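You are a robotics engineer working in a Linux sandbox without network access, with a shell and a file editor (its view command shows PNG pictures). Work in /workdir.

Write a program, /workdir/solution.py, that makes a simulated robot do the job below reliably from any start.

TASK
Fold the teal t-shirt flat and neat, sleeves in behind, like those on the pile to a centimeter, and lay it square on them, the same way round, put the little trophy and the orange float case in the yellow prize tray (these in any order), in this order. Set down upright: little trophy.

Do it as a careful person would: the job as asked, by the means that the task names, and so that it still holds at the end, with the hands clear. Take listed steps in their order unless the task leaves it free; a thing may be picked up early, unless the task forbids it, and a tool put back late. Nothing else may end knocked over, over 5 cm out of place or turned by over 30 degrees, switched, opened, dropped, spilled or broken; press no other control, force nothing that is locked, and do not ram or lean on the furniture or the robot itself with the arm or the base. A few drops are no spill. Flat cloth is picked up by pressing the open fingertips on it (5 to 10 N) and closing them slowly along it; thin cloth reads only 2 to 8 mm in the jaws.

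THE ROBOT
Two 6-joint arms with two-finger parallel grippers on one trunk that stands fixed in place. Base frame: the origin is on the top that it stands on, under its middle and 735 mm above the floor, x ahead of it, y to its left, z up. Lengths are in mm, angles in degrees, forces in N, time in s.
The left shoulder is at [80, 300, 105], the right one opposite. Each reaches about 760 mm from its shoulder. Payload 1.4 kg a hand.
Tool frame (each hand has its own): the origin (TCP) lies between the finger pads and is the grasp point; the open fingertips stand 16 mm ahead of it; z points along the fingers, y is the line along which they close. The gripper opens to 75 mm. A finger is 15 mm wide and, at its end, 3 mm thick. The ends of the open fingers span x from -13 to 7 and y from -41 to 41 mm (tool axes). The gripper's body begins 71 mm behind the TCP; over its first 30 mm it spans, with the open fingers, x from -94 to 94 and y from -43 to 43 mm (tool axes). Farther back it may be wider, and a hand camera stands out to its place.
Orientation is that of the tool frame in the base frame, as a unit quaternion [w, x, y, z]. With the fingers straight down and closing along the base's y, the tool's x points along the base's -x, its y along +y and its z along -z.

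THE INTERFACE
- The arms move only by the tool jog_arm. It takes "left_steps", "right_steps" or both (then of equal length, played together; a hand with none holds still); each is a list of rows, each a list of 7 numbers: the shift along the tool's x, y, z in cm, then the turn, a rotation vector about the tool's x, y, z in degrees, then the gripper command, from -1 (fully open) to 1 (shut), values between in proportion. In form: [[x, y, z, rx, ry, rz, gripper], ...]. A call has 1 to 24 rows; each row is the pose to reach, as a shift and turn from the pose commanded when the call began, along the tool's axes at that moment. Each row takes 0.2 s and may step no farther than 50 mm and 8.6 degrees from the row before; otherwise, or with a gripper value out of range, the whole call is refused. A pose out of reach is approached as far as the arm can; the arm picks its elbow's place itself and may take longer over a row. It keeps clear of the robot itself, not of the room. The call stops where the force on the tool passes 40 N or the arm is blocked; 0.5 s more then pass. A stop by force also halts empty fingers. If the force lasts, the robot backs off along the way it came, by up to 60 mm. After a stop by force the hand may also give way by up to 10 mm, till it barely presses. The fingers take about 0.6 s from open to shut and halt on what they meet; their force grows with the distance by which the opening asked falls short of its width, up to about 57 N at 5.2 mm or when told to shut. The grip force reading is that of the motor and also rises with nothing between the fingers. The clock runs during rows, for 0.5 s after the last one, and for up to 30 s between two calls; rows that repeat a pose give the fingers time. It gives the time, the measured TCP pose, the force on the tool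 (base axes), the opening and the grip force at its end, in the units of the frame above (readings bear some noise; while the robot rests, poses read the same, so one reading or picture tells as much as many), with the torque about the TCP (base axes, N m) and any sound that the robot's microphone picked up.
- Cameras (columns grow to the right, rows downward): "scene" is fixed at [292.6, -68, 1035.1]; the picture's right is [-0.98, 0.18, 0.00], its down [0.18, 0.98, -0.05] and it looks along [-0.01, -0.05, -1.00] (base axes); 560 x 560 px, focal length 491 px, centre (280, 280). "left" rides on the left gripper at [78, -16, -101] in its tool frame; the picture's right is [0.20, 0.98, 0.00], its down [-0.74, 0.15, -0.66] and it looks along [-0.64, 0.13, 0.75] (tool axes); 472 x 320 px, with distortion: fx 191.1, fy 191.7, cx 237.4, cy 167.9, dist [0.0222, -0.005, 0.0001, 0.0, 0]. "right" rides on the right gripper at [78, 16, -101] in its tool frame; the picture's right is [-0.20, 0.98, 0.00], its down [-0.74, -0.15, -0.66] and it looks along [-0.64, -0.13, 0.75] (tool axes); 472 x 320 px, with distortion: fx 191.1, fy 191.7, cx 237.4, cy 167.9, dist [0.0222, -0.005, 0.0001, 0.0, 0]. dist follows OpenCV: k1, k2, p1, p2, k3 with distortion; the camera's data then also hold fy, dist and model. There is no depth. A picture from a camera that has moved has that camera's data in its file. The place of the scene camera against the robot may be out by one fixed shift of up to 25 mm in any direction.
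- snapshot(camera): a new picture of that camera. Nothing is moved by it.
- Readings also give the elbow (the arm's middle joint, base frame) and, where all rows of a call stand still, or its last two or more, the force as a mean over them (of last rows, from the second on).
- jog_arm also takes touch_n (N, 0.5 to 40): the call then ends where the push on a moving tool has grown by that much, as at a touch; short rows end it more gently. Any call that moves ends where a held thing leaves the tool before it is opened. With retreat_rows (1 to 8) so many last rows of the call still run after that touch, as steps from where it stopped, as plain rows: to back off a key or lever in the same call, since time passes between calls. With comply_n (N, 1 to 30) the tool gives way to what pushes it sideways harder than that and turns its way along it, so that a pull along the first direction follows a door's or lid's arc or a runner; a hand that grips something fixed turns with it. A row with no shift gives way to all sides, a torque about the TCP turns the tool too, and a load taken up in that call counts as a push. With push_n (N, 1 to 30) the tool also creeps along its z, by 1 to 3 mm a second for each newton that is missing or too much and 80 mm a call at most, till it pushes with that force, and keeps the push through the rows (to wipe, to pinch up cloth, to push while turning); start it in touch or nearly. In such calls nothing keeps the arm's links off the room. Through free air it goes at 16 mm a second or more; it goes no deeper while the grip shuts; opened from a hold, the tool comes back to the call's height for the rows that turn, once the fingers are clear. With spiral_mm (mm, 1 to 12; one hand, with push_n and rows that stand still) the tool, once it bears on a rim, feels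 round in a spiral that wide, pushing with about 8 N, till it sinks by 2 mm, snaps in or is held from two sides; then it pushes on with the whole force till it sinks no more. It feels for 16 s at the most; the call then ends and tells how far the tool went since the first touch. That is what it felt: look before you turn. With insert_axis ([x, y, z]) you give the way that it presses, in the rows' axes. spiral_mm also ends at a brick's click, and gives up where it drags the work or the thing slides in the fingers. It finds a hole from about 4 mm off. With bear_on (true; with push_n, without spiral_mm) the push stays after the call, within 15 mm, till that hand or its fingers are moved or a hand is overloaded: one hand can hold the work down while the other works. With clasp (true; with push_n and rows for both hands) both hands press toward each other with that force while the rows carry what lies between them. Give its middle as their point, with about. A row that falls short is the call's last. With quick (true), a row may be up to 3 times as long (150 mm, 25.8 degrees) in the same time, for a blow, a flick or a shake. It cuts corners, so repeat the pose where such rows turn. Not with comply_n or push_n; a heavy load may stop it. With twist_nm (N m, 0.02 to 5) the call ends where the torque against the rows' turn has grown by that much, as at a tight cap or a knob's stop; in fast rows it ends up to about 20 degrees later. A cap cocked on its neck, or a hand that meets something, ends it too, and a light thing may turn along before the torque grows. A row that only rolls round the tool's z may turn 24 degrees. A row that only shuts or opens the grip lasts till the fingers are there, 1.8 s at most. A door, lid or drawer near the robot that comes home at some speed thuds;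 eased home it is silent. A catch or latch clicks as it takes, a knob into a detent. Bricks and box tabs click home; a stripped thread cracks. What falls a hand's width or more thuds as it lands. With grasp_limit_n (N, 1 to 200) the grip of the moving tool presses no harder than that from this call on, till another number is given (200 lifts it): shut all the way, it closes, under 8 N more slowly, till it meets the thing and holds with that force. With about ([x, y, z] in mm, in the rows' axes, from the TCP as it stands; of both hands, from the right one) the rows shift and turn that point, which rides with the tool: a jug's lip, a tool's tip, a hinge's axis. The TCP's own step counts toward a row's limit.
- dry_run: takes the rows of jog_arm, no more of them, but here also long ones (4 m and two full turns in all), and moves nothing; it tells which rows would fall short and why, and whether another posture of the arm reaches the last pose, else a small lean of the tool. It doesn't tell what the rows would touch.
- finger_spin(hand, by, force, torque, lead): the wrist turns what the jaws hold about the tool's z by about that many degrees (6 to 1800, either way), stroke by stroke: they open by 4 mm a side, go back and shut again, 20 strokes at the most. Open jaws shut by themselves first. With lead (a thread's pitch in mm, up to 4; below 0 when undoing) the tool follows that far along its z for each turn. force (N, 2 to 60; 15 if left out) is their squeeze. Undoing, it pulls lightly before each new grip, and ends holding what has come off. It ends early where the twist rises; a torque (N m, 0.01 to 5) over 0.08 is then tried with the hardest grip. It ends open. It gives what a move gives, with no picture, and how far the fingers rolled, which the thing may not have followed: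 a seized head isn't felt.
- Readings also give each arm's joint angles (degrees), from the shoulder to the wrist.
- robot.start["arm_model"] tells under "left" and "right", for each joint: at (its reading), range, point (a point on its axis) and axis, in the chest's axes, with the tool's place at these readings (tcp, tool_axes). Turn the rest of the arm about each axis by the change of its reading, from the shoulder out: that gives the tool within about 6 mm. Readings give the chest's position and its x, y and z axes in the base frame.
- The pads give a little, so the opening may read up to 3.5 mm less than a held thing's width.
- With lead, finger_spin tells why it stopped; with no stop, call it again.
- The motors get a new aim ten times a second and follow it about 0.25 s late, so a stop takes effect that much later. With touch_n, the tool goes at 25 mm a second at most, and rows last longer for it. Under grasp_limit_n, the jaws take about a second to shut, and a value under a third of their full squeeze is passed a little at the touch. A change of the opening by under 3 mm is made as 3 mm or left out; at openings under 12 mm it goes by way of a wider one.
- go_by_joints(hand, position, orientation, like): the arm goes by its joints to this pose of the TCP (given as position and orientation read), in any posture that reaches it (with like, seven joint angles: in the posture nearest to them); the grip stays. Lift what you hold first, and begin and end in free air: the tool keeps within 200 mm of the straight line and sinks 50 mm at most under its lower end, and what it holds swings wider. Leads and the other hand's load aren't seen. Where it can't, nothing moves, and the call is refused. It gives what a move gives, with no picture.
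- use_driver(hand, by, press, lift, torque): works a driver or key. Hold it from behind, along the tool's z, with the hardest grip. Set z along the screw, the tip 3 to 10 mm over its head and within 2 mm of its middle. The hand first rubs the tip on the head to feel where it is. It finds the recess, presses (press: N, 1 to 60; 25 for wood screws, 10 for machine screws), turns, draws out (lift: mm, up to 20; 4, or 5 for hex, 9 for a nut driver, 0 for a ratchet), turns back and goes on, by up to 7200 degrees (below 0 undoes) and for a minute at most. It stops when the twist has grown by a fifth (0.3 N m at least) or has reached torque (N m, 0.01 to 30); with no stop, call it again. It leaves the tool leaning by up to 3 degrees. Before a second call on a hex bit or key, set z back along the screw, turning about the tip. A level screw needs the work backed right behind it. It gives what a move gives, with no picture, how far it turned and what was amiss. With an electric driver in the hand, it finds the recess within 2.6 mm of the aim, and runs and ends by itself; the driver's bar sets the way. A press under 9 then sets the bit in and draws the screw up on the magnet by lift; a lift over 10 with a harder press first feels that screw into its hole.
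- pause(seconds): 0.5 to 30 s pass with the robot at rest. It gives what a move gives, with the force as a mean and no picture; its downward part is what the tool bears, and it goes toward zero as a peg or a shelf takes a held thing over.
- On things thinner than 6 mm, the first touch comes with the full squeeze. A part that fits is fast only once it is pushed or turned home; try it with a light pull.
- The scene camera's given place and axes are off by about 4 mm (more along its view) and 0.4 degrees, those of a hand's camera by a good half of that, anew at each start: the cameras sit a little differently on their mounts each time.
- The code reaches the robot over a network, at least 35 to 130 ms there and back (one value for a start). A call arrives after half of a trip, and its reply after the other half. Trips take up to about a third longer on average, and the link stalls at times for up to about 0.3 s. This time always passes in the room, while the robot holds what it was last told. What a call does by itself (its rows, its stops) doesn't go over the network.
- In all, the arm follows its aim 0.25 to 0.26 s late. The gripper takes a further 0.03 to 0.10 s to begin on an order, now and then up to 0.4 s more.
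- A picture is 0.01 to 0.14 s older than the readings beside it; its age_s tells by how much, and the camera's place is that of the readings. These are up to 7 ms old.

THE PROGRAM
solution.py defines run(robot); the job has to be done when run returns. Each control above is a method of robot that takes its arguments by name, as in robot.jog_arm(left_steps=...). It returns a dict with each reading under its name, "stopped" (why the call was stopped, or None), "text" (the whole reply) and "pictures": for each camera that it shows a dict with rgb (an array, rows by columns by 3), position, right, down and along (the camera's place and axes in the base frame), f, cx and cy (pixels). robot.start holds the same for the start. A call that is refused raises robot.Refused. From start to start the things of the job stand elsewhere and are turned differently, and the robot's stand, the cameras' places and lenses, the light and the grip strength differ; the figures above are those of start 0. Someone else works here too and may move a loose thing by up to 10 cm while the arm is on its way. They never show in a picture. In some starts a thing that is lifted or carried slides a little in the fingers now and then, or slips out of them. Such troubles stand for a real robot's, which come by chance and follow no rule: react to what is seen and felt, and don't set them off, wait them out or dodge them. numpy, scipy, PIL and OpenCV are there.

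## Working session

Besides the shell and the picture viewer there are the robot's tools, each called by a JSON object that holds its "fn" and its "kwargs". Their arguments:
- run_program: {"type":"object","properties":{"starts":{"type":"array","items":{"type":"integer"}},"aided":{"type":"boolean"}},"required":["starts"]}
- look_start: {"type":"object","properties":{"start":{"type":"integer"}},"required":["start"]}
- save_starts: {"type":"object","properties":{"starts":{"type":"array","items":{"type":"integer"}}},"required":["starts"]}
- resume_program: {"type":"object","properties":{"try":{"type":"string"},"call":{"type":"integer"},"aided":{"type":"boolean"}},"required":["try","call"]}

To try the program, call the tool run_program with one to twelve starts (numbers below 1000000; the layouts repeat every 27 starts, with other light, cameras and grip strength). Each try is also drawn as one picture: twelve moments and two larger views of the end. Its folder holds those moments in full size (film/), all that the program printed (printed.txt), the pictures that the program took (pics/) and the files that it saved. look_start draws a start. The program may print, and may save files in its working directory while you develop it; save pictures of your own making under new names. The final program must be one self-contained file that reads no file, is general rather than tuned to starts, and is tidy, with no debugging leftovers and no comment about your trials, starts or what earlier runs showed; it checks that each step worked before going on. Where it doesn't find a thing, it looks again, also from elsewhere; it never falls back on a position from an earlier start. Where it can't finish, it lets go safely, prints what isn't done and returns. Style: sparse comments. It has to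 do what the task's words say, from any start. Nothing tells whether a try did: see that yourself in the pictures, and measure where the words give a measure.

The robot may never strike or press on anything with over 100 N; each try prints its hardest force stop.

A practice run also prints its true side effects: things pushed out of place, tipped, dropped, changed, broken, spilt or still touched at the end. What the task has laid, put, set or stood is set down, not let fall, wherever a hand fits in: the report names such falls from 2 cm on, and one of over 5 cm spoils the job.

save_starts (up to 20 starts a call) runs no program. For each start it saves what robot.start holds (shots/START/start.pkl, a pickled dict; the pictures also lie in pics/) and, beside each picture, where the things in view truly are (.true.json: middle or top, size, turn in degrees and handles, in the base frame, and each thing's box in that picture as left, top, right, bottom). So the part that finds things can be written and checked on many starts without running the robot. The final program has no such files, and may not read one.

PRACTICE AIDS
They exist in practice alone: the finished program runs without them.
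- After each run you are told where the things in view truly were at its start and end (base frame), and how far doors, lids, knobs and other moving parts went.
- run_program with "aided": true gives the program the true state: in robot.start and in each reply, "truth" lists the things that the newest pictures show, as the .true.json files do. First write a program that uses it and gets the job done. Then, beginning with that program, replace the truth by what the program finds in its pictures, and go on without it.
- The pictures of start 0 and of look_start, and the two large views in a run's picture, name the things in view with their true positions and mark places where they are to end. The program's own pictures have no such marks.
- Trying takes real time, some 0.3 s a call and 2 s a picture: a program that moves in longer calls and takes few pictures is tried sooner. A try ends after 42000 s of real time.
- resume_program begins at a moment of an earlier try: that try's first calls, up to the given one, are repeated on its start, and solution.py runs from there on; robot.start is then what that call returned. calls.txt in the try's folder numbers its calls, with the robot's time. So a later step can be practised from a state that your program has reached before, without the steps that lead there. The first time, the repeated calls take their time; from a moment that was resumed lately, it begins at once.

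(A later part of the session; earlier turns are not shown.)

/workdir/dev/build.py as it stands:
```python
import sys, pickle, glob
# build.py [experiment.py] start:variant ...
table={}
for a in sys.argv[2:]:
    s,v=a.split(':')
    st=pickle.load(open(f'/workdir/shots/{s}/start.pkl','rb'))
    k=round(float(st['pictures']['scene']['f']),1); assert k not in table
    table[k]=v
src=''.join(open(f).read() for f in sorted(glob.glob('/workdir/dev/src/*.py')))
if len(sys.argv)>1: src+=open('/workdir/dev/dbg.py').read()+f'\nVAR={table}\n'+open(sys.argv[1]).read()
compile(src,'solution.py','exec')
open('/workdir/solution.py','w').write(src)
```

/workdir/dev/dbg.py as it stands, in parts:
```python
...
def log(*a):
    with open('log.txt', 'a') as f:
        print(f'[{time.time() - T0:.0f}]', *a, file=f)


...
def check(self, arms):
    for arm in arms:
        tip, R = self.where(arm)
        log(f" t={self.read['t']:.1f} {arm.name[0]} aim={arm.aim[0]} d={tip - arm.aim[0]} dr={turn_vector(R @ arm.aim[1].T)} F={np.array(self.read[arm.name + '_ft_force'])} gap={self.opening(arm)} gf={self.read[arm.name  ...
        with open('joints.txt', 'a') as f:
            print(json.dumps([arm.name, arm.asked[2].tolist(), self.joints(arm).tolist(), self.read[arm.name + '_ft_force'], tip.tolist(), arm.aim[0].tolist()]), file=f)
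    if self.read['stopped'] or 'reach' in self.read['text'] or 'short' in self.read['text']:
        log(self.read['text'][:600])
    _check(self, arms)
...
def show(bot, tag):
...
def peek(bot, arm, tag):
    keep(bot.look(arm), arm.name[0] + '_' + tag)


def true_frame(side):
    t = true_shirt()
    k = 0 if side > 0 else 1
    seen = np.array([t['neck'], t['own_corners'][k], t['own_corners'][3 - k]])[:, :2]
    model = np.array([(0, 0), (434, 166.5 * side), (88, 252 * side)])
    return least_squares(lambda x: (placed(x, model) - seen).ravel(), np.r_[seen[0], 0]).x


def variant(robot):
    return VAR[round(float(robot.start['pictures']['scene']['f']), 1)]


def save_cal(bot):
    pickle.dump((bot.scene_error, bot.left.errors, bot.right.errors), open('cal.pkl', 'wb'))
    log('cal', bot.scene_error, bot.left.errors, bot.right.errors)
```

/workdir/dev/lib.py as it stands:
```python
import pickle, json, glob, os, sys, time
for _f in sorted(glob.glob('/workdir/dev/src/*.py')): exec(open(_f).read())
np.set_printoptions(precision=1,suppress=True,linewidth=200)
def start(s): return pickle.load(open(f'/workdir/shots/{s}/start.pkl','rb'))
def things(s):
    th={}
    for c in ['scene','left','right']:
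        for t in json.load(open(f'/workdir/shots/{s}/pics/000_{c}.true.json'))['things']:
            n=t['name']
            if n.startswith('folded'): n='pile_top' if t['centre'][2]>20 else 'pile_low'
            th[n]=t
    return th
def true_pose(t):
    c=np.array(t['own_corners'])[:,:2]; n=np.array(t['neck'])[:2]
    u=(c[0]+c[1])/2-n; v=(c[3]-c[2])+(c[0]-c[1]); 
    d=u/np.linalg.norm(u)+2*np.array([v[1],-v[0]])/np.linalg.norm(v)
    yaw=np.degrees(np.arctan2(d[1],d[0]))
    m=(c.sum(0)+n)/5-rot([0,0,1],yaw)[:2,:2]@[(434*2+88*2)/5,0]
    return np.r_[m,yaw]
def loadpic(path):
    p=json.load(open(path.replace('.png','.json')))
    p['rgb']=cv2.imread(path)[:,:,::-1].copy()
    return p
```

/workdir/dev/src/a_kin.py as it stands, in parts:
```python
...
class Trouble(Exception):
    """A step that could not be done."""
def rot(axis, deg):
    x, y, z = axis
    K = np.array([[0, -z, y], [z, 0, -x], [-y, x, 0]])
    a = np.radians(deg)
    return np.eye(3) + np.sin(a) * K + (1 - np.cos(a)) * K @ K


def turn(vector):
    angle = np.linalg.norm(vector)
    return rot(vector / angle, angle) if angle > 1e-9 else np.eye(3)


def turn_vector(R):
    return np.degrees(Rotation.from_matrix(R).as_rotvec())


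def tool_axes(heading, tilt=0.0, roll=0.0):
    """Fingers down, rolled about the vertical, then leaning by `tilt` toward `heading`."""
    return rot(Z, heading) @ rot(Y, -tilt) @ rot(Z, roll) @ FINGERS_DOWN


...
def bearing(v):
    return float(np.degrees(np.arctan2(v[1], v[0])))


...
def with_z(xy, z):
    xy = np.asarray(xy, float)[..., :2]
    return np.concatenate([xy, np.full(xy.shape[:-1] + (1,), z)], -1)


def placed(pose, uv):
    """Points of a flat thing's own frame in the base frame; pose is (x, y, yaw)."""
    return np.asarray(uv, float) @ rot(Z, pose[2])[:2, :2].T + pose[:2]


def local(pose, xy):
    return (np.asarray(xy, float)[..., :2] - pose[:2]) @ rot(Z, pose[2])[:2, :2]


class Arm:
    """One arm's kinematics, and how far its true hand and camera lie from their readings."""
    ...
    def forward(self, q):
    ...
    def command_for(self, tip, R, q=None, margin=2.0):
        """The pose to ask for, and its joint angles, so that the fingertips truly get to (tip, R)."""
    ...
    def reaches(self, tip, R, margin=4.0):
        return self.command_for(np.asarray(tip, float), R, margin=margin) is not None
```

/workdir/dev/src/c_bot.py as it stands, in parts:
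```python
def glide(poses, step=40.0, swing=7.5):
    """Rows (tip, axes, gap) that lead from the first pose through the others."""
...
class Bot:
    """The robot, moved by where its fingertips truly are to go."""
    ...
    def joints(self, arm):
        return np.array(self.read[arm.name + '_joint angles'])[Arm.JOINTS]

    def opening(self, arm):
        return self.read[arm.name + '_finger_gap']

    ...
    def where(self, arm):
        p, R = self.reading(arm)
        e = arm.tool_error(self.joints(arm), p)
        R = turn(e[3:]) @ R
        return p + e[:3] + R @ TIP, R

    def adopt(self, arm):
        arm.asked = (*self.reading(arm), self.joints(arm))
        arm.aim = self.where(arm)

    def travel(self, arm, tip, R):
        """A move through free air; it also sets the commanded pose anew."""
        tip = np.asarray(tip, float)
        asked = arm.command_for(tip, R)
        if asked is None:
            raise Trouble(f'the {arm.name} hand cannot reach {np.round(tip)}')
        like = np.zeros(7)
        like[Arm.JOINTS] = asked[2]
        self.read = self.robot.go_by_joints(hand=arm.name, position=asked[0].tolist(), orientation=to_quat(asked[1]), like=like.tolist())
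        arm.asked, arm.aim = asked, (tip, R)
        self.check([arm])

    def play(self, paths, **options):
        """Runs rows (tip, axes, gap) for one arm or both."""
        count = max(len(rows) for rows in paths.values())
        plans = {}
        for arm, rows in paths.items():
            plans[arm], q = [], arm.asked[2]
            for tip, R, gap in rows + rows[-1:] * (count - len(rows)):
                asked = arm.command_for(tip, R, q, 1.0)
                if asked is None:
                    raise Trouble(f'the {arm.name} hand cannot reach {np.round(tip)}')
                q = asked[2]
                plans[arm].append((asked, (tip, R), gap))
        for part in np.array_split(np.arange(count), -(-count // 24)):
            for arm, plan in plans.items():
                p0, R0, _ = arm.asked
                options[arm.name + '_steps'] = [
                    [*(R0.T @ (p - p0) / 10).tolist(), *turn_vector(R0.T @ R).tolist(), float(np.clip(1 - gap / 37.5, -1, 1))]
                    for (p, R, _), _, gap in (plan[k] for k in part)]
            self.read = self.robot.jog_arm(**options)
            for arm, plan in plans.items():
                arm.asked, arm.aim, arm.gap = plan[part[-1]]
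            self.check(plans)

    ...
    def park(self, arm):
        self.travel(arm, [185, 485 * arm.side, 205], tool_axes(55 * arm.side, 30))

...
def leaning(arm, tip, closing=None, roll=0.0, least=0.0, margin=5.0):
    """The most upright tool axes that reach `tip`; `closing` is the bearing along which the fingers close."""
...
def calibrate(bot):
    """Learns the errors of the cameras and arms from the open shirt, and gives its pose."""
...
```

```bash
cd /workdir; cat > dev/t8.py <<'E'
exec(open('/workdir/dev/lib.py').read())
def segs(arm,q):
    p,R,pts,ax=arm.forward(q)
    P=[pts[1],pts[2],pts[3],pts[4],pts[5],p+R@[-44,0,-85],p+R@[0,0,-85],p+R@[0,0,16]]
    S=dict(zip(['upper','fore','l4','l5','l6','body','fing'],zip(P,P[1:]))); S['cam']=(p+R@[0,0,-101],p+R@[78,-16*arm.side,-101])
    return S
def dist(a,b):
    t=np.linspace(0,1,25)[:,None]; A=a[0]+t*(a[1]-a[0]); B=b[0]+t*(b[1]-b[0])
    return np.linalg.norm(A[:,None]-B,axis=2).min()
def near(l,ql,r,qr,n=4):
    A,B=segs(l,ql),segs(r,qr)
    return sorted((round(dist(A[a],B[b])),a,b) for a in A for b in B)[:n]
if __name__=='__main__':
  for s in (5,21,1):
    L=[json.loads(l) for l in open(f'/workdir/runs/008_start{s}/joints.txt')]
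    l,r=Arm(start(s),'left'),Arm(start(s),'right')
    q={x[0]:np.array(x[2]) for x in L}
    print(s,q,near(l,q['left'],r,q['right'],6))
  s=5; l,r=Arm(start(s),'left'),Arm(start(s),'right')
  for xs in (190,):
   for tilt in (0,15,25,35,45):
    for roll in (0,45,70):
      out=[]
      for t in (0.6,0.8,1):
        c=0.7*np.cos(np.pi*t)+0.3*(1-2*t)
        S=np.array([xs,-45+99+140*c,10+110*np.sin(np.pi*t)]); H=np.array([514,-45+99+55*c,10+45*np.sin(np.pi*t)])
        a=l.command_for(S,tool_axes(bearing(S[:2]-l.base),tilt*t,roll)); b=r.command_for(H,tool_axes(bearing(H[:2]-r.base),36))
        out.append(near(l,a[2],r,b[2],1) if a and b else None)
      print(xs,tilt,roll,out)
E
python3 dev/t8.py
```

```text
5 {'left': array([61.3, 17.2, 82.2, 84.2, 97.8, 61.1]), 'right': array([33.2, 39.4, 68.9, 33.1, 80. , -4.2])} [(119, 'l4', 'fore'), (119, 'l5', 'fore'), (163, 'l4', 'upper'), (163, 'l5', 'upper'), (163, 'l6', 'fore'), (171, 'fore', 'fore')]
21 {'left': array([36.9, 47.6, 55.7, 39.1, 82.8, -0.3]), 'right': array([ 62.7,  10.1,  93. ,  83.1,  91.8, -16.2])} [(135, 'fore', 'l4'), (135, 'fore', 'l5'), (161, 'upper', 'l4'), (161, 'upper', 'l5'), (179, 'fore', 'l6'), (186, 'fore', 'fore')]
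1 {'left': array([61.4, 25.3, 80.9, 83.9, 97.2, 59.2]), 'right': array([32. , 42.5, 67.8, 35.4, 80.1, -7.7])} [(105, 'l4', 'fore'), (105, 'l5', 'fore'), (132, 'fore', 'fore'), (144, 'l4', 'upper'), (145, 'l5', 'upper'), (156, 'l6', 'fore')]
190 0 0 [[(94, 'l4', 'fore')], [(66, 'l4', 'fore')], [(73, 'fore', 'fore')]]
190 0 45 [[(99, 'l4', 'fore')], [(67, 'l4', 'fore')], [(73, 'l4', 'fore')]]
190 0 70 [[(113, 'l4', 'fore')], [(77, 'l4', 'fore')], [(83, 'l4', 'fore')]]
190 15 0 [[(123, 'l4', 'fore')], [(94, 'l4', 'fore')], [(115, 'l4', 'fore')]]
190 15 45 [[(128, 'l4', 'fore')], [(97, 'l4', 'fore')], [(114, 'l4', 'fore')]]
190 15 70 [[(141, 'l4', 'fore')], [(109, 'l4', 'fore')], [(123, 'l4', 'fore')]]
190 25 0 [[(144, 'l4', 'fore')], [(119, 'l4', 'fore')], [(137, 'l4', 'fore')]]
190 25 45 [[(148, 'l4', 'fore')], [(122, 'l4', 'fore')], [(137, 'l4', 'fore')]]
190 25 70 [[(161, 'l4', 'fore')], [(134, 'l4', 'fore')], [(148, 'l4', 'fore')]]
190 35 0 [[(164, 'l4', 'fore')], [(145, 'l4', 'fore')], [(165, 'l4', 'fore')]]
190 35 45 [[(168, 'l4', 'fore')], [(148, 'l4', 'fore')], [(166, 'l4', 'fore')]]
190 35 70 [[(180, 'l4', 'fore')], [(159, 'l4', 'fore')], [(177, 'l4', 'fore')]]
190 45 0 [[(184, 'l4', 'fore')], [(172, 'l4', 'fore')], [(197, 'l4', 'fore')]]
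190 45 45 [[(188, 'l4', 'fore')], [(174, 'l4', 'fore')], [(197, 'l4', 'fore')]]
190 45 70 [[(199, 'l4', 'fore')], [(185, 'l4', 'fore')], [(194, 'body', 'cam')]]
```

```bash
cd /workdir
python3 - <<'E'
s=open('/workdir/dev/dbg.py').read()
s=s.replace("tip.tolist(), arm.aim[0].tolist()]","tip.tolist(), arm.aim[0].tolist(), self.read[arm.name + '_moment']]")
s=s.replace("log(self.read['text'][:600])","log([l for l in self.read['text'].split('\\n') if 'reach' in l or 'stop' in l or 'short' in l])")
open('/workdir/dev/dbg.py','w').write(s)
s=open('/workdir/dev/src/c_bot.py').read()
s=s.replace("asked = arm.command_for(tip, R, q, 1.0)","asked = arm.command_for(tip + arm.trim, R, q, 1.0)")
s=s.replace("        arm.aim = self.where(arm)\n","        arm.aim, arm.trim = self.where(arm), np.zeros(3)\n")
s=s.replace("        arm.asked, arm.aim = asked, (tip, R)\n","        arm.asked, arm.aim, arm.trim = asked, (tip, R), np.zeros(3)\n")
open('/workdir/dev/src/c_bot.py','w').write(s)
E
cat > dev/e6.py <<'E'


def together(bot, ways, step=40.0, **options):
    """ways: arm -> list of poses; both arms pass them in step."""
    last = {arm: (*arm.aim, arm.gap) for arm in ways}
    paths = {arm: [] for arm in ways}
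    for poses in zip(*ways.values()):
        poses = {arm: tuple(o if n is None else n for o, n in zip(last[arm], pose)) for arm, pose in zip(ways, poses)}
        n = max(len(glide([last[arm], poses[arm]], step, 6.5)) for arm in ways)
        for arm in ways:
            (p0, R0, g0), (p1, R1, g1) = last[arm], poses[arm]
            w = turn_vector(R1 @ R0.T)
            paths[arm] += [(p0 + (p1 - p0) * k / n, turn(w * k / n) @ R0, g0 + (g1 - g0) * k / n) for k in range(1, n + 1)]
        last = poses
    bot.play({arm: [(p, reachable(arm, p + arm.trim, R, 2), g) for p, R, g in rows] for arm, rows in paths.items()}, **options)


def reachable(arm, p, R, margin=3.0):
    r = with_z(p[:2] - arm.base, 0)
    axis = np.cross(r / np.linalg.norm(r), Z)
    for t in range(0, 60):
        Q = rot(axis, t) @ R
        if arm.reaches(p, Q, margin):
            return Q
    raise Trouble(f'no way to {p}')


def trim(bot, arms, axes=(1, 1, 1)):
    worst = 0
    for arm in arms:
        miss = (bot.where(arm)[0] - arm.aim[0]) * axes
        arm.trim = arm.trim - 0.9 * miss
        worst = max(worst, np.abs(miss).max())
    return worst


def give(arm):
    """Millimetres by which the hand yields to a newton from below."""
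    return 0.9 + (np.linalg.norm(arm.aim[0][:2] - arm.base) / 520) ** 2


def hover(bot, spots, gap, z=0.0):
    for arm, (xy, R) in spots.items():
        p = with_z(xy, 60 + z)
        bot.travel(arm, p, reachable(arm, p, R))
    together(bot, {arm: [(with_z(xy, 30 + z), R, gap)] for arm, (xy, R) in spots.items()})
    trim(bot, spots)
    together(bot, {arm: [(with_z(xy, 19 + z), R, gap)] for arm, (xy, R) in spots.items()})
    trim(bot, spots)
    together(bot, {arm: [(with_z(xy, 13 + z), R, gap)] for arm, (xy, R) in spots.items()})
    trim(bot, spots)


def touch_down(bot, spots, z=0.0):
    together(bot, {arm: [(with_z(xy, z + 4), None, None), (with_z(xy, z - 3 * give(arm)), None, None)] for arm, (xy, R) in spots.items()})
    floors = {arm: bot.where(arm)[0][2] for arm in spots}
    log('floors', np.array(list(floors.values())))
    return floors


def rise(bot, arms, dz=55):
    together(bot, {arm: [(arm.aim[0] + 15 * Z, None, None), (arm.aim[0] + dz * Z, None, None)] for arm in arms}, step=25)


def slide(bot, shirt, goal, uvs, z=0.0, gap=30):
    spots = {}
    for arm, uv in uvs.items():
        a, b = with_z(placed(shirt, uv), 0), with_z(placed(goal, uv), 0)
        far = max((a, b), key=lambda p: np.linalg.norm(p[:2] - arm.base))
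        R = leaning(arm, far + 20 * Z, roll=-0.6 * bearing(far[:2] - arm.base) if uv[0] < 150 else 0)
        spots[arm] = (a, R)
    hover(bot, spots, gap, z)
    floors = touch_down(bot, spots, z)
    ends = {}
    for arm, uv in uvs.items():
        d = placed(goal, uv) - spots[arm][0][:2]
        ends[arm] = placed(goal, uv) + 7 * d / (np.linalg.norm(d) + 3)
    together(bot, {arm: [(with_z(spots[arm][0], floors[arm] - 3.5 * give(arm)), None, None), (with_z(ends[arm], floors[arm] - 3.5 * give(arm)), None, None)] for arm, uv in uvs.items()}, step=18)
    rise(bot, uvs)
    for arm in uvs:
        bot.park(arm)


def pinch(bot, spots, gap, shifts, force=6.0, z=0.0, tag=''):
    hover(bot, spots, gap, z)
    floors = touch_down(bot, spots, z)
    for arm in spots:
        peek(bot, arm, tag + 'down')
    k = int(gap / 6.5)
    paths = {}
    for arm, (xy, R) in spots.items():
        low = with_z(xy, floors[arm] - force * give(arm))
        rows = [(low + with_z(shifts[arm], 0) * i / k, R, gap * (1 - i / k)) for i in range(k + 1)]
        paths[arm] = rows + rows[-1:]
    bot.play(paths)
    for arm in spots:
        peek(bot, arm, tag + 'shut')
    held = {arm: bot.where(arm)[0] for arm in spots}
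    log('gaps', [bot.opening(a) for a in spots])
    for arm in spots:
        arm.aim, arm.trim = (arm.aim[0] + arm.trim, arm.aim[1]), np.zeros(3)
    return held


def flap(bot, arm, shirt, tag, line=99.0, across=False, high=0.8, depth=19.0, hdepth=20.0, sweep=25):
    s = arm.side
    other = bot.left if s < 0 else bot.right
    W = lambda u, v: placed(shirt, [u, v * s])
    gap = 30.0
    out_s = (W(97.5, 260.2) - W(97.5 + 4.5, 260.2 - 19.5)) / 20
    out_h = (W(1, 1) - W(0, 0)) / 2 ** 0.5
    S = W(97.5, 260.2) - out_s * (depth if across else 10)
    H = W(436, 166.5) - out_h * hdepth
    Rs = leaning(arm, with_z(S, 20), closing=bearing(out_s) + (90 if across else 0))
    Rh = leaning(other, with_z(H, 10), margin=3)
    held = pinch(bot, {other: (H, Rh), arm: (S, Rs)}, gap, {arm: np.zeros(2) if across else -out_s * gap / 2, other: np.zeros(2)}, tag=tag)
    paths = {a: [(held[a] + 2 * Z, a.aim[1], 0)] for a in held}
    n = 16
    for a, p0 in held.items():
        u, v = local(shirt, p0) * [1, s]
        R0 = a.aim[1]
        for k in range(1, n + 1):
            t = k / n
            c = 0.7 * np.cos(np.pi * t) + 0.3 * (1 - 2 * t)
            p = with_z(W(u, line + (v - line) * c), p0[2] + 10 * t + high * (v - line) * np.sin(np.pi * t))
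            R = R0
            if a is arm:
                r = with_z(p[:2] - a.base, 0)
                R = rot(np.cross(r / np.linalg.norm(r), Z), 30 * min(1, t / 0.75)) @ rot(Z, -s * 26 * t) @ R0
            paths[a].append((p, reachable(a, p, R), 0))
    together(bot, {a: rows[:9] for a, rows in paths.items()}, step=45)
    show(bot, tag + 'top')
    together(bot, {a: rows[9:] for a, rows in paths.items()}, step=45)
    if trim(bot, held, (1, 1, 0)) > 2.5:
        together(bot, {a: [(None, None, None)] for a in held})
    for a in held:
        peek(bot, a, tag + 'over')
    d = with_z(W(0, -1) - W(0, 0), 0)
    together(bot, {a: [(a.aim[0] + d, None, 20), (a.aim[0] + 3 * d, None, 20), (a.aim[0] + sweep * d + 8 * Z, None, 20)] for a in held}, step=12)
    together(bot, {other: [(other.aim[0] + 15 * Z, None, None), (other.aim[0] + 55 * Z, None, None)], arm: [(arm.aim[0] + 15 * Z, None, None), (arm.aim[0] + 55 * Z - 50 * d, None, None)]})
    for a in (arm, other):
        bot.park(a)
    show(bot, tag)


def run(robot):
    bot = Bot(robot)
    var = variant(robot)
    shirt = calibrate(bot)
    save_cal(bot)
    fake = os.environ.get('FAKE')
    try:
        s = 1 if shirt[1] < -35 else -1
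        goal = np.array([82, -45 * s, 0])
        slide(bot, shirt, goal, {bot.left: (50, 125), bot.right: (50, -125)})
        show(bot, 'slid')
        for k, v in enumerate(var):
            arm, other = (bot.left, bot.right) if s > 0 else (bot.right, bot.left)
            if k:
                shirt = true_frame(s) if not fake else goal
                goal = np.array([82, -45 * s, 0])
                slide(bot, shirt, goal, {other: (70, -65 * s), arm: (330, -65 * s)}, z=4)
                show(bot, 'slid')
            shirt = true_frame(s) if not fake else goal
            log('variant', v, shirt)
            flap(bot, arm, shirt, v, across=v in 'BD', high=0.8 if v in 'AB' else 0.55)
            s = -s
    except Trouble as e:
        log(e)
E
python3 dev/build.py dev/e6.py 5:AB 21:BA 17:DC; python3 dev/fake.py 5 21 17 | grep -v 'cal \|floors\|gaps'
```

```text
[4] variant A [ 82 -45   0]
[5] variant B [82 45  0]
[3] variant B [82 45  0]
[5] variant A [ 82 -45   0]
[3] variant D [82 45  0]
[5] variant C [ 82 -45   0]
5 calls 70 t 116
21 calls 70 t 118
17 calls 70 t 116
```

{"fn": "run_program", "kwargs": {"starts": [5,21,17], "aided": true}}

```text
start 5: the program ran to its end; ended at 112 s after 110 calls; force stops 0; side effects: none; picture: runs/009_start5/film.png
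truly, at the start (base frame, mm): teal t-shirt middle [306.0, -60.0, 2.0], its own corners (two of the hem, then the upper outer ends) [[537.0, 107.0, 2.0], [537.0, -226.0, 2.0], [191.0, -312.0, 3.0], [191.0, 192.0, 3.0]], the middle of its top edge [103.0, -60.0, 2.0], 100% lying open; little trophy middle [477.0, -285.0, 26.0], turned 128.0 degrees; derby tray top [223.0, -402.0, 4.0], turned 106.0 degrees; orange float case middle [490.0, -402.0, 11.0], turned 153.0 degrees; folded teal t-shirt middle [336.0, 343.0, 31.0], turned 83.0 degrees; folded teal t-shirt middle [337.0, 345.0, 10.0], turned 80.0 degrees; jig case middle [432.0, 510.0, 8.0], turned 96.0 degrees; yellow prize tray middle [223.0, -402.0, 14.0], turned 106.0 degrees; spoon case middle [342.0, 507.0, 8.0], turned 82.0 degrees; flat box left side middle [349.0, 591.0, 2.0], turned to 0.0 degrees (shut 90.0, open 0.0); flat box left front ear middle [445.0, 591.0, 2.0], turned to -0.0 degrees (shut 90.0, open 0.0); flat box front wall middle [443.0, 705.0, 2.0], turned to -0.0 degrees (shut 90.0, open 0.0); flat box middle [349.0, 705.0, 2.0], turned 90.0 degrees; flat box wall top middle [469.0, 705.0, 2.0], turned to -0.0 degrees (shut 90.0, open 0.0); flat box inner wall middle [494.0, 705.0, 2.0], turned to 0.0 degrees (shut 90.0, open 0.0)
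truly, at the end (base frame, mm): teal t-shirt middle [283.0, 44.0, 9.0], its own corners (two of the hem, then the upper outer ends) [[506.0, 46.0, 17.0], [470.0, -73.0, 7.0], [182.0, 87.0, 14.0], [182.0, -5.0, 18.0]], the middle of its top edge [90.0, 47.0, 2.0], 45% lying open; little trophy middle [477.0, -285.0, 26.0], turned 128.0 degrees; derby tray top [223.0, -402.0, 4.0], turned 106.0 degrees; orange float case middle [490.0, -402.0, 11.0], turned 153.0 degrees; yellow prize tray middle [223.0, -402.0, 14.0], turned 106.0 degrees; folded teal t-shirt middle [336.0, 343.0, 31.0], turned 83.0 degrees; folded teal t-shirt middle [337.0, 345.0, 10.0], turned 80.0 degrees
truly, parts that move: flat box left side turns from 90 (shut) to 0 (open) degrees: 0 at the start, 0 to 0 on the way, 0 at the end; flat box left front ear turns from 90 (shut) to 0 (open) degrees: -0 at the start, -0 to -0 on the way, -0 at the end; flat box front wall turns from 90 (shut) to 0 (open) degrees: -0 at the start, -0 to -0 on the way, -0 at the end; flat box wall top turns from 90 (shut) to 0 (open) degrees: -0 at the start, -0 to -0 on the way, -0 at the end; flat box inner wall turns from 90 (shut) to 0 (open) degrees: 0 at the start, 0 to 0 on the way, 0 at the end; flat box left lid wing turns from 90 (shut) to 0 (open) degrees: 0 at the start, 0 to 0 on the way, 0 at the end; flat box left back ear turns from 90 (shut) to 0 (open) degrees: 0 at the start, 0 to 0 on the way, 0 at the end; flat box lid turns from 90 (shut) to 0 (open) degrees: -0 at the start, -0 to -0 on the way, -0 at the end

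start 21: the program ran to its end; ended at 54 s after 61 calls; force stops 0; side effects: none; picture: runs/009_start21/film.png
truly, at the start (base frame, mm): teal t-shirt middle [356.0, 40.0, 2.0], its own corners (two of the hem, then the upper outer ends) [[587.0, 207.0, 2.0], [587.0, -126.0, 2.0], [241.0, -212.0, 3.0], [241.0, 292.0, 3.0]], the middle of its top edge [153.0, 40.0, 2.0], 100% lying open; little trophy middle [449.0, -319.0, 26.0], turned 80.0 degrees; derby tray top [274.0, -295.0, 4.0], turned 70.0 degrees; orange float case middle [452.0, -225.0, 11.0], turned 92.0 degrees; folded teal t-shirt middle [431.0, 411.0, 31.0], turned 106.0 degrees; folded teal t-shirt middle [433.0, 402.0, 10.0], turned 103.0 degrees; yellow prize tray middle [274.0, -295.0, 14.0], turned 70.0 degrees; spoon case middle [392.0, 607.0, 8.0], turned 82.0 degrees; jig case middle [482.0, 610.0, 8.0], turned 96.0 degrees; flat box left side middle [399.0, 691.0, 2.0], turned to 0.0 degrees (shut 90.0, open 0.0); flat box left front ear middle [495.0, 691.0, 2.0], turned to -0.0 degrees (shut 90.0, open 0.0)
truly, at the end (base frame, mm): teal t-shirt middle [286.0, 43.0, 2.0], its own corners (two of the hem, then the upper outer ends) [[518.0, 208.0, 2.0], [517.0, -125.0, 2.0], [170.0, -206.0, 2.0], [172.0, 293.0, 2.0]], the middle of its top edge [84.0, 43.0, 2.0], 100% lying open; little trophy middle [449.0, -319.0, 26.0], turned 80.0 degrees; derby tray top [274.0, -295.0, 4.0], turned 70.0 degrees; orange float case middle [452.0, -225.0, 11.0], turned 92.0 degrees; yellow prize tray middle [274.0, -295.0, 14.0], turned 70.0 degrees
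truly, parts that move: flat box left side turns from 90 (shut) to 0 (open) degrees: 0 at the start, 0 to 0 on the way, 0 at the end; flat box left front ear turns from 90 (shut) to 0 (open) degrees: -0 at the start, -0 to -0 on the way, -0 at the end; flat box lid turns from 90 (shut) to 0 (open) degrees: -0 at the start, -0 to -0 on the way, -0 at the end; flat box lid flap turns from 90 (shut) to 0 (open) degrees: 0 at the start, 0 to 0 on the way, 0 at the end; flat box left lid wing turns from 90 (shut) to 0 (open) degrees: 0 at the start, 0 to 0 on the way, 0 at the end; flat box left back ear turns from 90 (shut) to 0 (open) degrees: 0 at the start, 0 to 0 on the way, 0 at the end; flat box back wall turns from 90 (shut) to 0 (open) degrees: -0 at the start, -0 to -0 on the way, -0 at the end

start 17: the program ran to its end; ended at 60 s after 64 calls; force stops 0; side effects: derby shirt is still touched; picture: runs/009_start17/film.png
truly, at the start (base frame, mm): teal t-shirt middle [293.0, 34.0, 2.0], its own corners (two of the hem, then the upper outer ends) [[524.0, 201.0, 2.0], [524.0, -132.0, 2.0], [178.0, -218.0, 3.0], [178.0, 286.0, 3.0]], the middle of its top edge [90.0, 34.0, 2.0], 100% lying open; little trophy middle [392.0, -277.0, 26.0], turned 141.0 degrees; derby tray top [230.0, -303.0, 4.0], turned 98.0 degrees; orange float case middle [493.0, -213.0, 11.0], turned 75.0 degrees; folded teal t-shirt middle [398.0, 437.0, 31.0], turned 100.0 degrees; folded teal t-shirt middle [399.0, 427.0, 10.0], turned 98.0 degrees; yellow prize tray middle [230.0, -303.0, 14.0], turned 98.0 degrees; jig case middle [432.0, 610.0, 8.0], turned 96.0 degrees; flat box left front ear middle [445.0, 691.0, 2.0], turned to -0.0 degrees (shut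 90.0, open 0.0)
truly, at the end (base frame, mm): teal t-shirt middle [285.0, 41.0, 2.0], its own corners (two of the hem, then the upper outer ends) [[519.0, 204.0, 2.0], [515.0, -129.0, 2.0], [168.0, -209.0, 1.0], [174.0, 294.0, 2.0]], the middle of its top edge [83.0, 43.0, 2.0], 100% lying open; little trophy middle [392.0, -277.0, 26.0], turned 141.0 degrees; derby tray top [230.0, -303.0, 4.0], turned 98.0 degrees; orange float case middle [493.0, -213.0, 11.0], turned 75.0 degrees; yellow prize tray middle [230.0, -303.0, 14.0], turned 98.0 degrees
truly, parts that move: flat box left front ear turns from 90 (shut) to 0 (open) degrees: -0 at the start, -0 to -0 on the way, -0 at the end; flat box left lid wing turns from 90 (shut) to 0 (open) degrees: 0 at the start, 0 to 0 on the way, 0 at the end; flat box left back ear turns from 90 (shut) to 0 (open) degrees: 0 at the start, 0 to 0 on the way, 0 at the end; flat box left side turns from 90 (shut) to 0 (open) degrees: 0 at the start, 0 to 0 on the way, 0 at the end; flat box lid turns from 90 (shut) to 0 (open) degrees: -0 at the start, -0 to -0 on the way, -0 at the end; flat box back wall turns from 90 (shut) to 0 (open) degrees: -0 at the start, -0 to -0 on the way, -0 at the end; flat box lid flap turns from 90 (shut) to 0 (open) degrees: 0 at the start, 0 to 0 on the way, 0 at the end
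```

```bash
cd /workdir; for s in 21 17; do echo == $s; sed -n '/variant/,$p' runs/009_start$s/log.txt | grep -v 'pic \|centre' | tail -7 | cut -c1-200; done; echo == 5; sed -n '/variant/,$p' runs/009_start5/log.txt | grep -v 'pic ' | head -26 | cut -c1-150;  grep gaps runs/009_start5/log.txt; ls runs/009_start5/v | grep png | tr '\n' ' '; python3 dev/vw.py 60,580,-260,240,1.6,4 5 runs/009_start5/v/{02,04,06,07,08,09,10,11,13,14,15,16,17,18,19}*
```

```text
== 21
[168]  t=52.2 l aim=[ 504.8 -110.5   30. ] d=[-1.1  0.1 -0.8] dr=[0.1 0.1 0.1] F=[ 9.6 -9.1  1.1] gap=30.2 gf=0.1 
[168]  t=52.2 r aim=[ 184.1 -197.7   30. ] d=[-0.8  0.1  2. ] dr=[ 0.3 -0.  -0.1] F=[0.  1.  4.2] gap=30.2 gf=0.1 
[170]  t=53.1 l aim=[ 504.8 -110.5   19. ] d=[ 0.3 -1.5  3.6] dr=[-0.3 -0.2  0. ] F=[-11.    8.5  -0.7] gap=30.2 gf=0.0 
[170]  t=53.1 r aim=[ 184.1 -197.7   19. ] d=[ 0.3  0.3 -0.1] dr=[ 0.3 -0.   0. ] F=[-1.2  0.7  1.2] gap=30.2 gf=0.0 
[175]  t=53.9 l aim=[ 504.8 -110.5   13. ] d=[ 0.8 -0.   0.9] dr=[-0.5 -0.4  0.2] F=[ 0.6 -0.6  0.5] gap=30.2 gf=0.1 
[175]  t=53.9 r aim=[ 184.1 -197.7   13. ] d=[-0.2 -0.  -0.6] dr=[ 0.3 -0.   0. ] F=[0.2 0.6 2.1] gap=30.2 gf=0.0 
[175] the left hand cannot reach [ 505. -110.    4.]
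== 17
[164]  t=57.7 r aim=[ 181.  -199.5   19. ] d=[-0.2  0.4  0.6] dr=[ 0.3  0.2 -0.1] F=[3.5 1.8 2.5] gap=30.4 gf=0.1 
[167]  t=58.6 l aim=[ 502.3 -114.7   13. ] d=[-2.2  2.3 -7.3] dr=[ 0.9  0.8 -0.1] F=[-1.9  1.8 -0.6] gap=30.0 gf=0.0 
[167]  t=58.6 r aim=[ 181.  -199.5   13. ] d=[-0.6  0.4 -0.5] dr=[ 0.3  0.3 -0.1] F=[ 0.4 -0.2  1.5] gap=30.4 gf=0.0 
[177]  t=59.7 l aim=[ 502.3 -114.7   -6.8] d=[ 7.8 -6.  22.9] dr=[-1.9 -2.1 -0. ] F=[ 5.6 -6.3  2.6] gap=30.0 gf=0.1 
[177]  t=59.7 r aim=[ 181.  -199.5   -3. ] d=[0.1 0.5 4.2] dr=[0.4 0.2 0.1] F=[-0.5 -3.   7.1] gap=30.0 gf=0.1 
[177] floors [16.1  1.2]
[183] the left hand cannot reach [ 502. -115.    3.]
== 5
[151] variant A [ 81.3 -46.9  -1.3]
[155]  t=49.1 r aim=[506.4  96.   60. ] d=[-3.   7.3 -8.6] dr=[0.3 0.  0.3] F=[-0.9  1.  -2. ] gap=29.4 gf=0.1 
[157]  t=50.7 l aim=[186.6 201.2  60. ] d=[ 1.  -1.8  1.7] dr=[-0.4 -0.2 -0.1] F=[2.1 0.5 1.8] gap=30.4 gf=0.1 
[158]  t=51.7 r aim=[506.4  96.   30. ] d=[0.6 3.1 1.6] dr=[ 0.5 -0.4 -0.1] F=[9.4 8.3 1.8] gap=29.4 gf=0.0 
[158]  t=51.7 l aim=[186.6 201.2  30. ] d=[-0.1 -1.3  2.2] dr=[-0.4  0.1 -0.1] F=[-0.4  0.6  1.3] gap=30.4 gf=0.0 
[160]  t=52.5 r aim=[506.4  96.   19. ] d=[-3.1 -2.3 -9.2] dr=[-0.6  0.8 -0.1] F=[11.5  9.3  1.6] gap=29.4 gf=0.1 
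[160]  t=52.5 l aim=[186.6 201.2  19. ] d=[-0.6 -0.4 -0.3] dr=[-0.2  0.1 -0. ] F=[0.3 0.3 2. ] gap=30.4 gf=0.1 
[163]  t=53.2 r aim=[506.4  96.   13. ] d=[ 1.7  3.5 11.9] dr=[ 0.7 -0.6  0. ] F=[-5.7 -5.2 -3.4] gap=29.4 gf=0.1 
[163]  t=53.2 l aim=[186.6 201.2  13. ] d=[ 0.5 -0.1 -0.3] dr=[-0.3  0.1 -0. ] F=[-0.7 -1.7  2.2] gap=30.4 gf=0.1 
[169]  t=54.4 r aim=[506.4  96.   -6.7] d=[6.3 2.7 9.5] dr=[ 1.5 -1.9 -0.1] F=[6.9 5.5 4. ] gap=29.4 gf=0.2 
[169]  t=54.4 l aim=[186.6 201.2  -3. ] d=[ 0.4 -0.2  2.9] dr=[-0.4 -0.1  0.1] F=[-0.2  0.4  6. ] gap=30.2 gf=0.1 
[169] floors [ 2.8 -0.1]
[201]  t=56.3 r aim=[506.4  96.  -10.5] d=[ 7.1  2.8 12. ] dr=[ 1.8 -1.9 -0.2] F=[4.2 3.3 4.6] gap=2.7 gf=54.0 
[201]  t=56.3 l aim=[189.6 186.5  -6.1] d=[-0.8  1.4  6.4] dr=[-1.   0.2 -0.4] F=[-1.2  3.9  6.9] gap=2.1 gf=51.3 
[205] gaps [2.7, 2.1]
[249]  t=59.0 r aim=[512.3  42.5  51.5] d=[-2.8 -0.  -5.4] dr=[-0.4  1.1 -0.5] F=[9.9 6.9 3.9] gap=2.7 gf=54.1 
[249]  t=59.0 l aim=[185.7  49.8 115.9] d=[-1.7  2.5 -1.9] dr=[0.6 0.1 0.3] F=[-0.3  3.  -2.3] gap=2.1 gf=50.4 
[253] Atop {'centre': [287.0, -59.0, 13.0], 'top_z': 121.0, 'own_corners': [[518.0, 50.0, 49.0], [517.0, -212.0, 2.0], [167.0, -294.0, 2.0], [173.0, 5
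[284]  t=61.4 r aim=[511.  -13.8  11.5] d=[-0.9  2.7 -2.7] dr=[ 0.1  0.6 -0.3] F=[3.9 3.4 0.4] gap=2.7 gf=54.2 
[284]  t=61.4 l aim=[182.6 -88.4  10.3] d=[2.3 1.5 2.4] dr=[-0.4  0.   0.5] F=[-1.1  2.   2.1] gap=2.1 gf=49.7 
[297]  t=62.2 r aim=[511.  -13.8  11.5] d=[-0.5  0.9 -2.7] dr=[ 0.4  0.5 -0.1] F=[2.4 3.1 0.9] gap=2.7 gf=53.6 
[297]  t=62.2 l aim=[182.6 -88.4  10.3] d=[-0.9  0.4  0.9] dr=[-0.2  0.2  0.3] F=[0.2 3.  0.5] gap=2.1 gf=50.4 
[323]  t=63.7 r aim=[510.5 -38.8  19.5] d=[-0.3 -1.3 -5.5] dr=[-0.1  0.7 -0.3] F=[-1.7 -0.3 -0.2] gap=19.7 gf=0.1 
[323]  t=63.7 l aim=[ 182.1 -113.4   18.3] d=[-2.8 -0.9  2.7] dr=[-0.5 -0.  -0.1] F=[-1.8  3.9 -1.3] gap=19.9 gf=0.1 
[340]  t=64.9 r aim=[510.5 -38.8  74.5] d=[ 1.4 -0.8 -5. ] dr=[-0.1  0.4 -0.4] F=[-3.2 -1.3 -2.3] gap=19.7 gf=0.0 
[340]  t=64.9 l aim=[183.2 -63.4  73.3] d=[-2.5 -3.2 -0.5] dr=[ 0.  -0.2  0.1] F=[ 3.2 -6.8 -0.1] gap=19.9 gf=0.1 
[205] gaps [2.7, 2.1]
[560] gaps [0.0, 2.5]
01_S_slid.png 02_r_Adown.png 03_l_Adown.png 04_r_Ashut.png 05_l_Ashut.png 06_S_Atop.png 07_r_Aover.png 08_l_Aover.png 09_S_A.png 10_S_slid.png 11_l_Bdown.png 12_r_Bdown.png 13_l_Bshut.png 14_r_Bshut.png 15_S_Btop.png 16_l_Bover.png 17_r_Bover.png 18_S_B.png 
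```

View /workdir/dev/o.png

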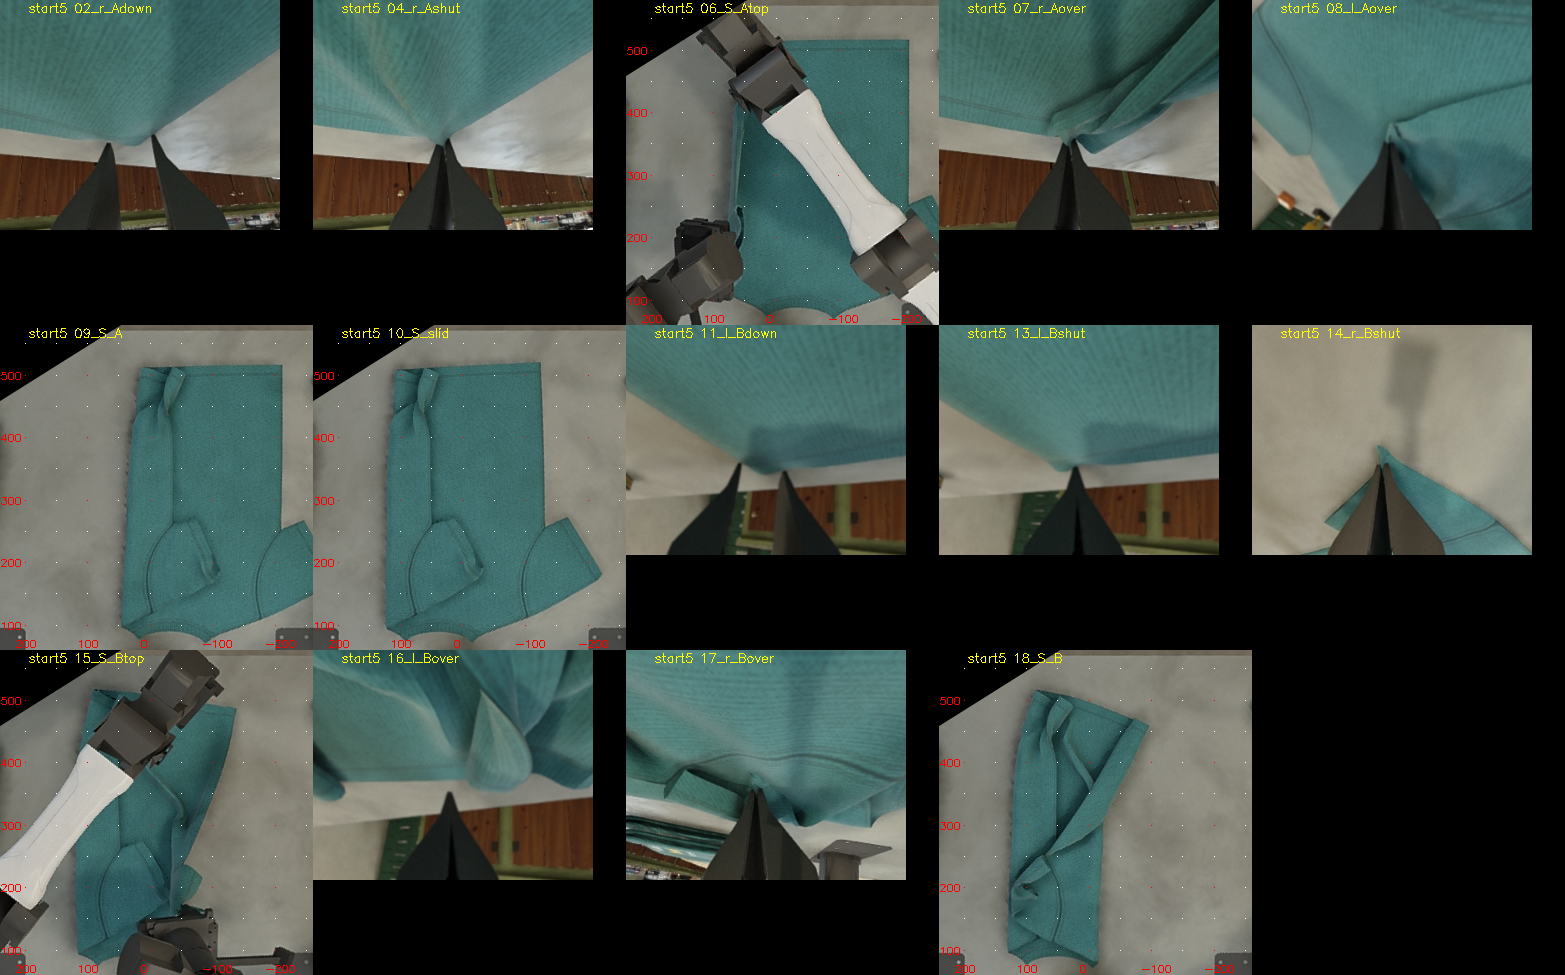

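```bash
cd /workdir; python3 - <<'E'
exec(open('/workdir/dev/lib.py').read())
np.set_printoptions(precision=2)
for s,h in ((5,'right'),(17,'left')):
    L=[json.loads(l) for l in open(f'/workdir/runs/009_start{s}/joints.txt')]
    arm=Arm(start(s),h); n=0
    for l in L:
        if l[0]!=h or l[5][0]<480: continue
        q=np.array(l[2]); p,R,pts,ax=arm.forward(q); d=q-l[1]
        n+=1
        if n<9: print(s,np.array(l[5]).round(),'q',np.array(l[1]).round(1),'dq',d,'tau',np.cross(ax,p-pts)@l[3]/1000+ax@l[6])
for s in (5,21,17):
    L=[json.loads(l) for l in open(f'/workdir/runs/009_start{s}/joints.txt')]
    for h in ('left','right'):
        arm=Arm(start(s),h); T=[];D=[]
        for l in L:
            if l[0]!=h: continue
            q=np.array(l[2]); p,R,pts,ax=arm.forward(q); d=q-l[1]
            T.append(np.cross(ax,p-pts)@l[3]/1000+ax@l[6]); D.append(d)
        T=np.array(T);D=np.array(D)
        k=(T*D).sum(0)/(D*D).sum(0)
        print(s,h,'k Nm/deg',k,'resid',(T-k*D).std(0),'sdT',T.std(0))
E
```

```text
5 [506.  96.  60.] q [41.3 55.3 37.6 50.5 87.4  0.2] dq [ 0.67  0.02  1.82 -2.11  0.08  0.29] tau [ 0.77  1.05  0.61  0.11 -0.21  0.09]
5 [506.  96.  30.] q [41.3 60.  34.2 52.1 87.4  0.2] dq [ 0.18 -0.25  0.05 -0.63  0.02  0.08] tau [-0.16 -1.55 -2.81 -2.89  0.06  0.05]
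5 [506.  96.  19.] q [41.1 58.1 40.9 47.5 87.3  0.1] dq [ 0.26  1.05 -0.8   0.74  0.11  0.13] tau [-0.52 -1.86 -3.5  -3.4   0.18 -0.02]
5 [506.  96.  13.] q [41.1 59.9 36.8 49.7 87.3  0. ] dq [ 0.39 -0.72  0.27 -0.56  0.22  0.16] tau [ 0.05  2.2   2.47  1.87 -0.04 -0.05]
5 [506.  96.  -7.] q [41.  58.  47.5 41.  87.2 -0.1] dq [ 0.23 -0.86 -0.57 -0.98  0.19  0.08] tau [-0.36 -2.93 -3.31 -2.29  0.13  0.01]
5 [506.  96. -10.] q [41.  58.  48.2 40.2 87.2 -0.1] dq [ 0.03 -1.13 -0.71 -0.87  0.09  0.08] tau [-0.23 -2.95 -2.7  -1.52  0.09 -0.  ]
5 [512.  42.  52.] q [36.4 48.  51.7 46.8 84.9 -4.1] dq [ 0.11  0.6  -0.42  0.82  0.07  0.56] tau [-0.42 -2.43 -3.76 -2.99  0.11  0.04]
5 [511. -14.  12.] q [31.1 39.6 75.5 31.8 82.3 -8.7] dq [ 0.24  0.43 -0.35  0.23 -0.1   0.41] tau [ 0.31 -0.51 -1.47 -1.12 -0.06  0.06]
17 [ 502. -115.   60.] q [41.8 63.4 24.8 58.2 88.4 -1.4] dq [ 0.64  0.8  -0.85  1.99 -0.18  0.03] tau [ 0.09  0.23  0.89  1.3  -0.09 -0.04]
17 [ 502. -115.   30.] q [41.8 65.2 27.4 55.8 88.4 -1.4] dq [ 0.22 -0.37  0.05 -0.04 -0.12 -0.06] tau [-0.   -2.   -2.95 -3.05 -0.02 -0.01]
17 [ 502. -115.   19.] q [41.6 66.  28.4 55.  88.3 -1.6] dq [ 0.24 -0.21  0.47 -0.34 -0.12 -0.07] tau [ 0.62  2.51  3.78  3.89 -0.19  0.15]
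17 [ 502. -115.   13.] q [41.6 71.2 18.4 60.9 88.3 -1.6] dq [ 0.22  0.71 -0.33  0.75  0.06  0.14] tau [ 0.02  0.57  0.63  0.64 -0.   -0.06]
17 [ 502. -115.   -7.] q [41.6 70.9 22.  57.5 88.4 -1.6] dq [ 0.09 -3.04  3.5  -3.23  0.05  0.11] tau [ 0.6  -2.13 -2.32 -2.06 -0.14 -0.02]
5 left k Nm/deg [ 0.27  0.95  0.54  0.64 -0.01  0.24] resid [0.26 0.85 1.69 1.26 0.15 0.13] sdT [0.26 0.97 1.74 1.32 0.15 0.14]
5 right k Nm/deg [ 0.17  0.13  1.53 -0.02  0.12  0.05] resid [0.35 1.11 1.78 1.46 0.2  0.11] sdT [0.35 1.11 1.96 1.46 0.2  0.11]
21 left k Nm/deg [ 0.59  0.06  0.07 -0.08 -0.1   0.2 ] resid [0.33 0.86 2.1  1.59 0.2  0.14] sdT [0.36 0.87 2.11 1.59 0.21 0.15]
21 right k Nm/deg [ 0.4   0.59  2.06  0.13 -0.01  0.46] resid [0.36 0.95 1.73 1.25 0.16 0.16] sdT [0.37 1.   1.95 1.25 0.16 0.18]
17 left k Nm/deg [ 0.53  0.58 -0.02  0.62 -0.28  0.21] resid [0.22 0.84 1.84 1.33 0.15 0.13] sdT [0.29 0.94 1.84 1.44 0.2  0.15]
17 right k Nm/deg [ 0.33  0.83  1.72  0.31 -0.06  0.11] resid [0.33 0.62 1.46 0.99 0.22 0.13] sdT [0.34 0.69 1.56 1.   0.22 0.13]
```

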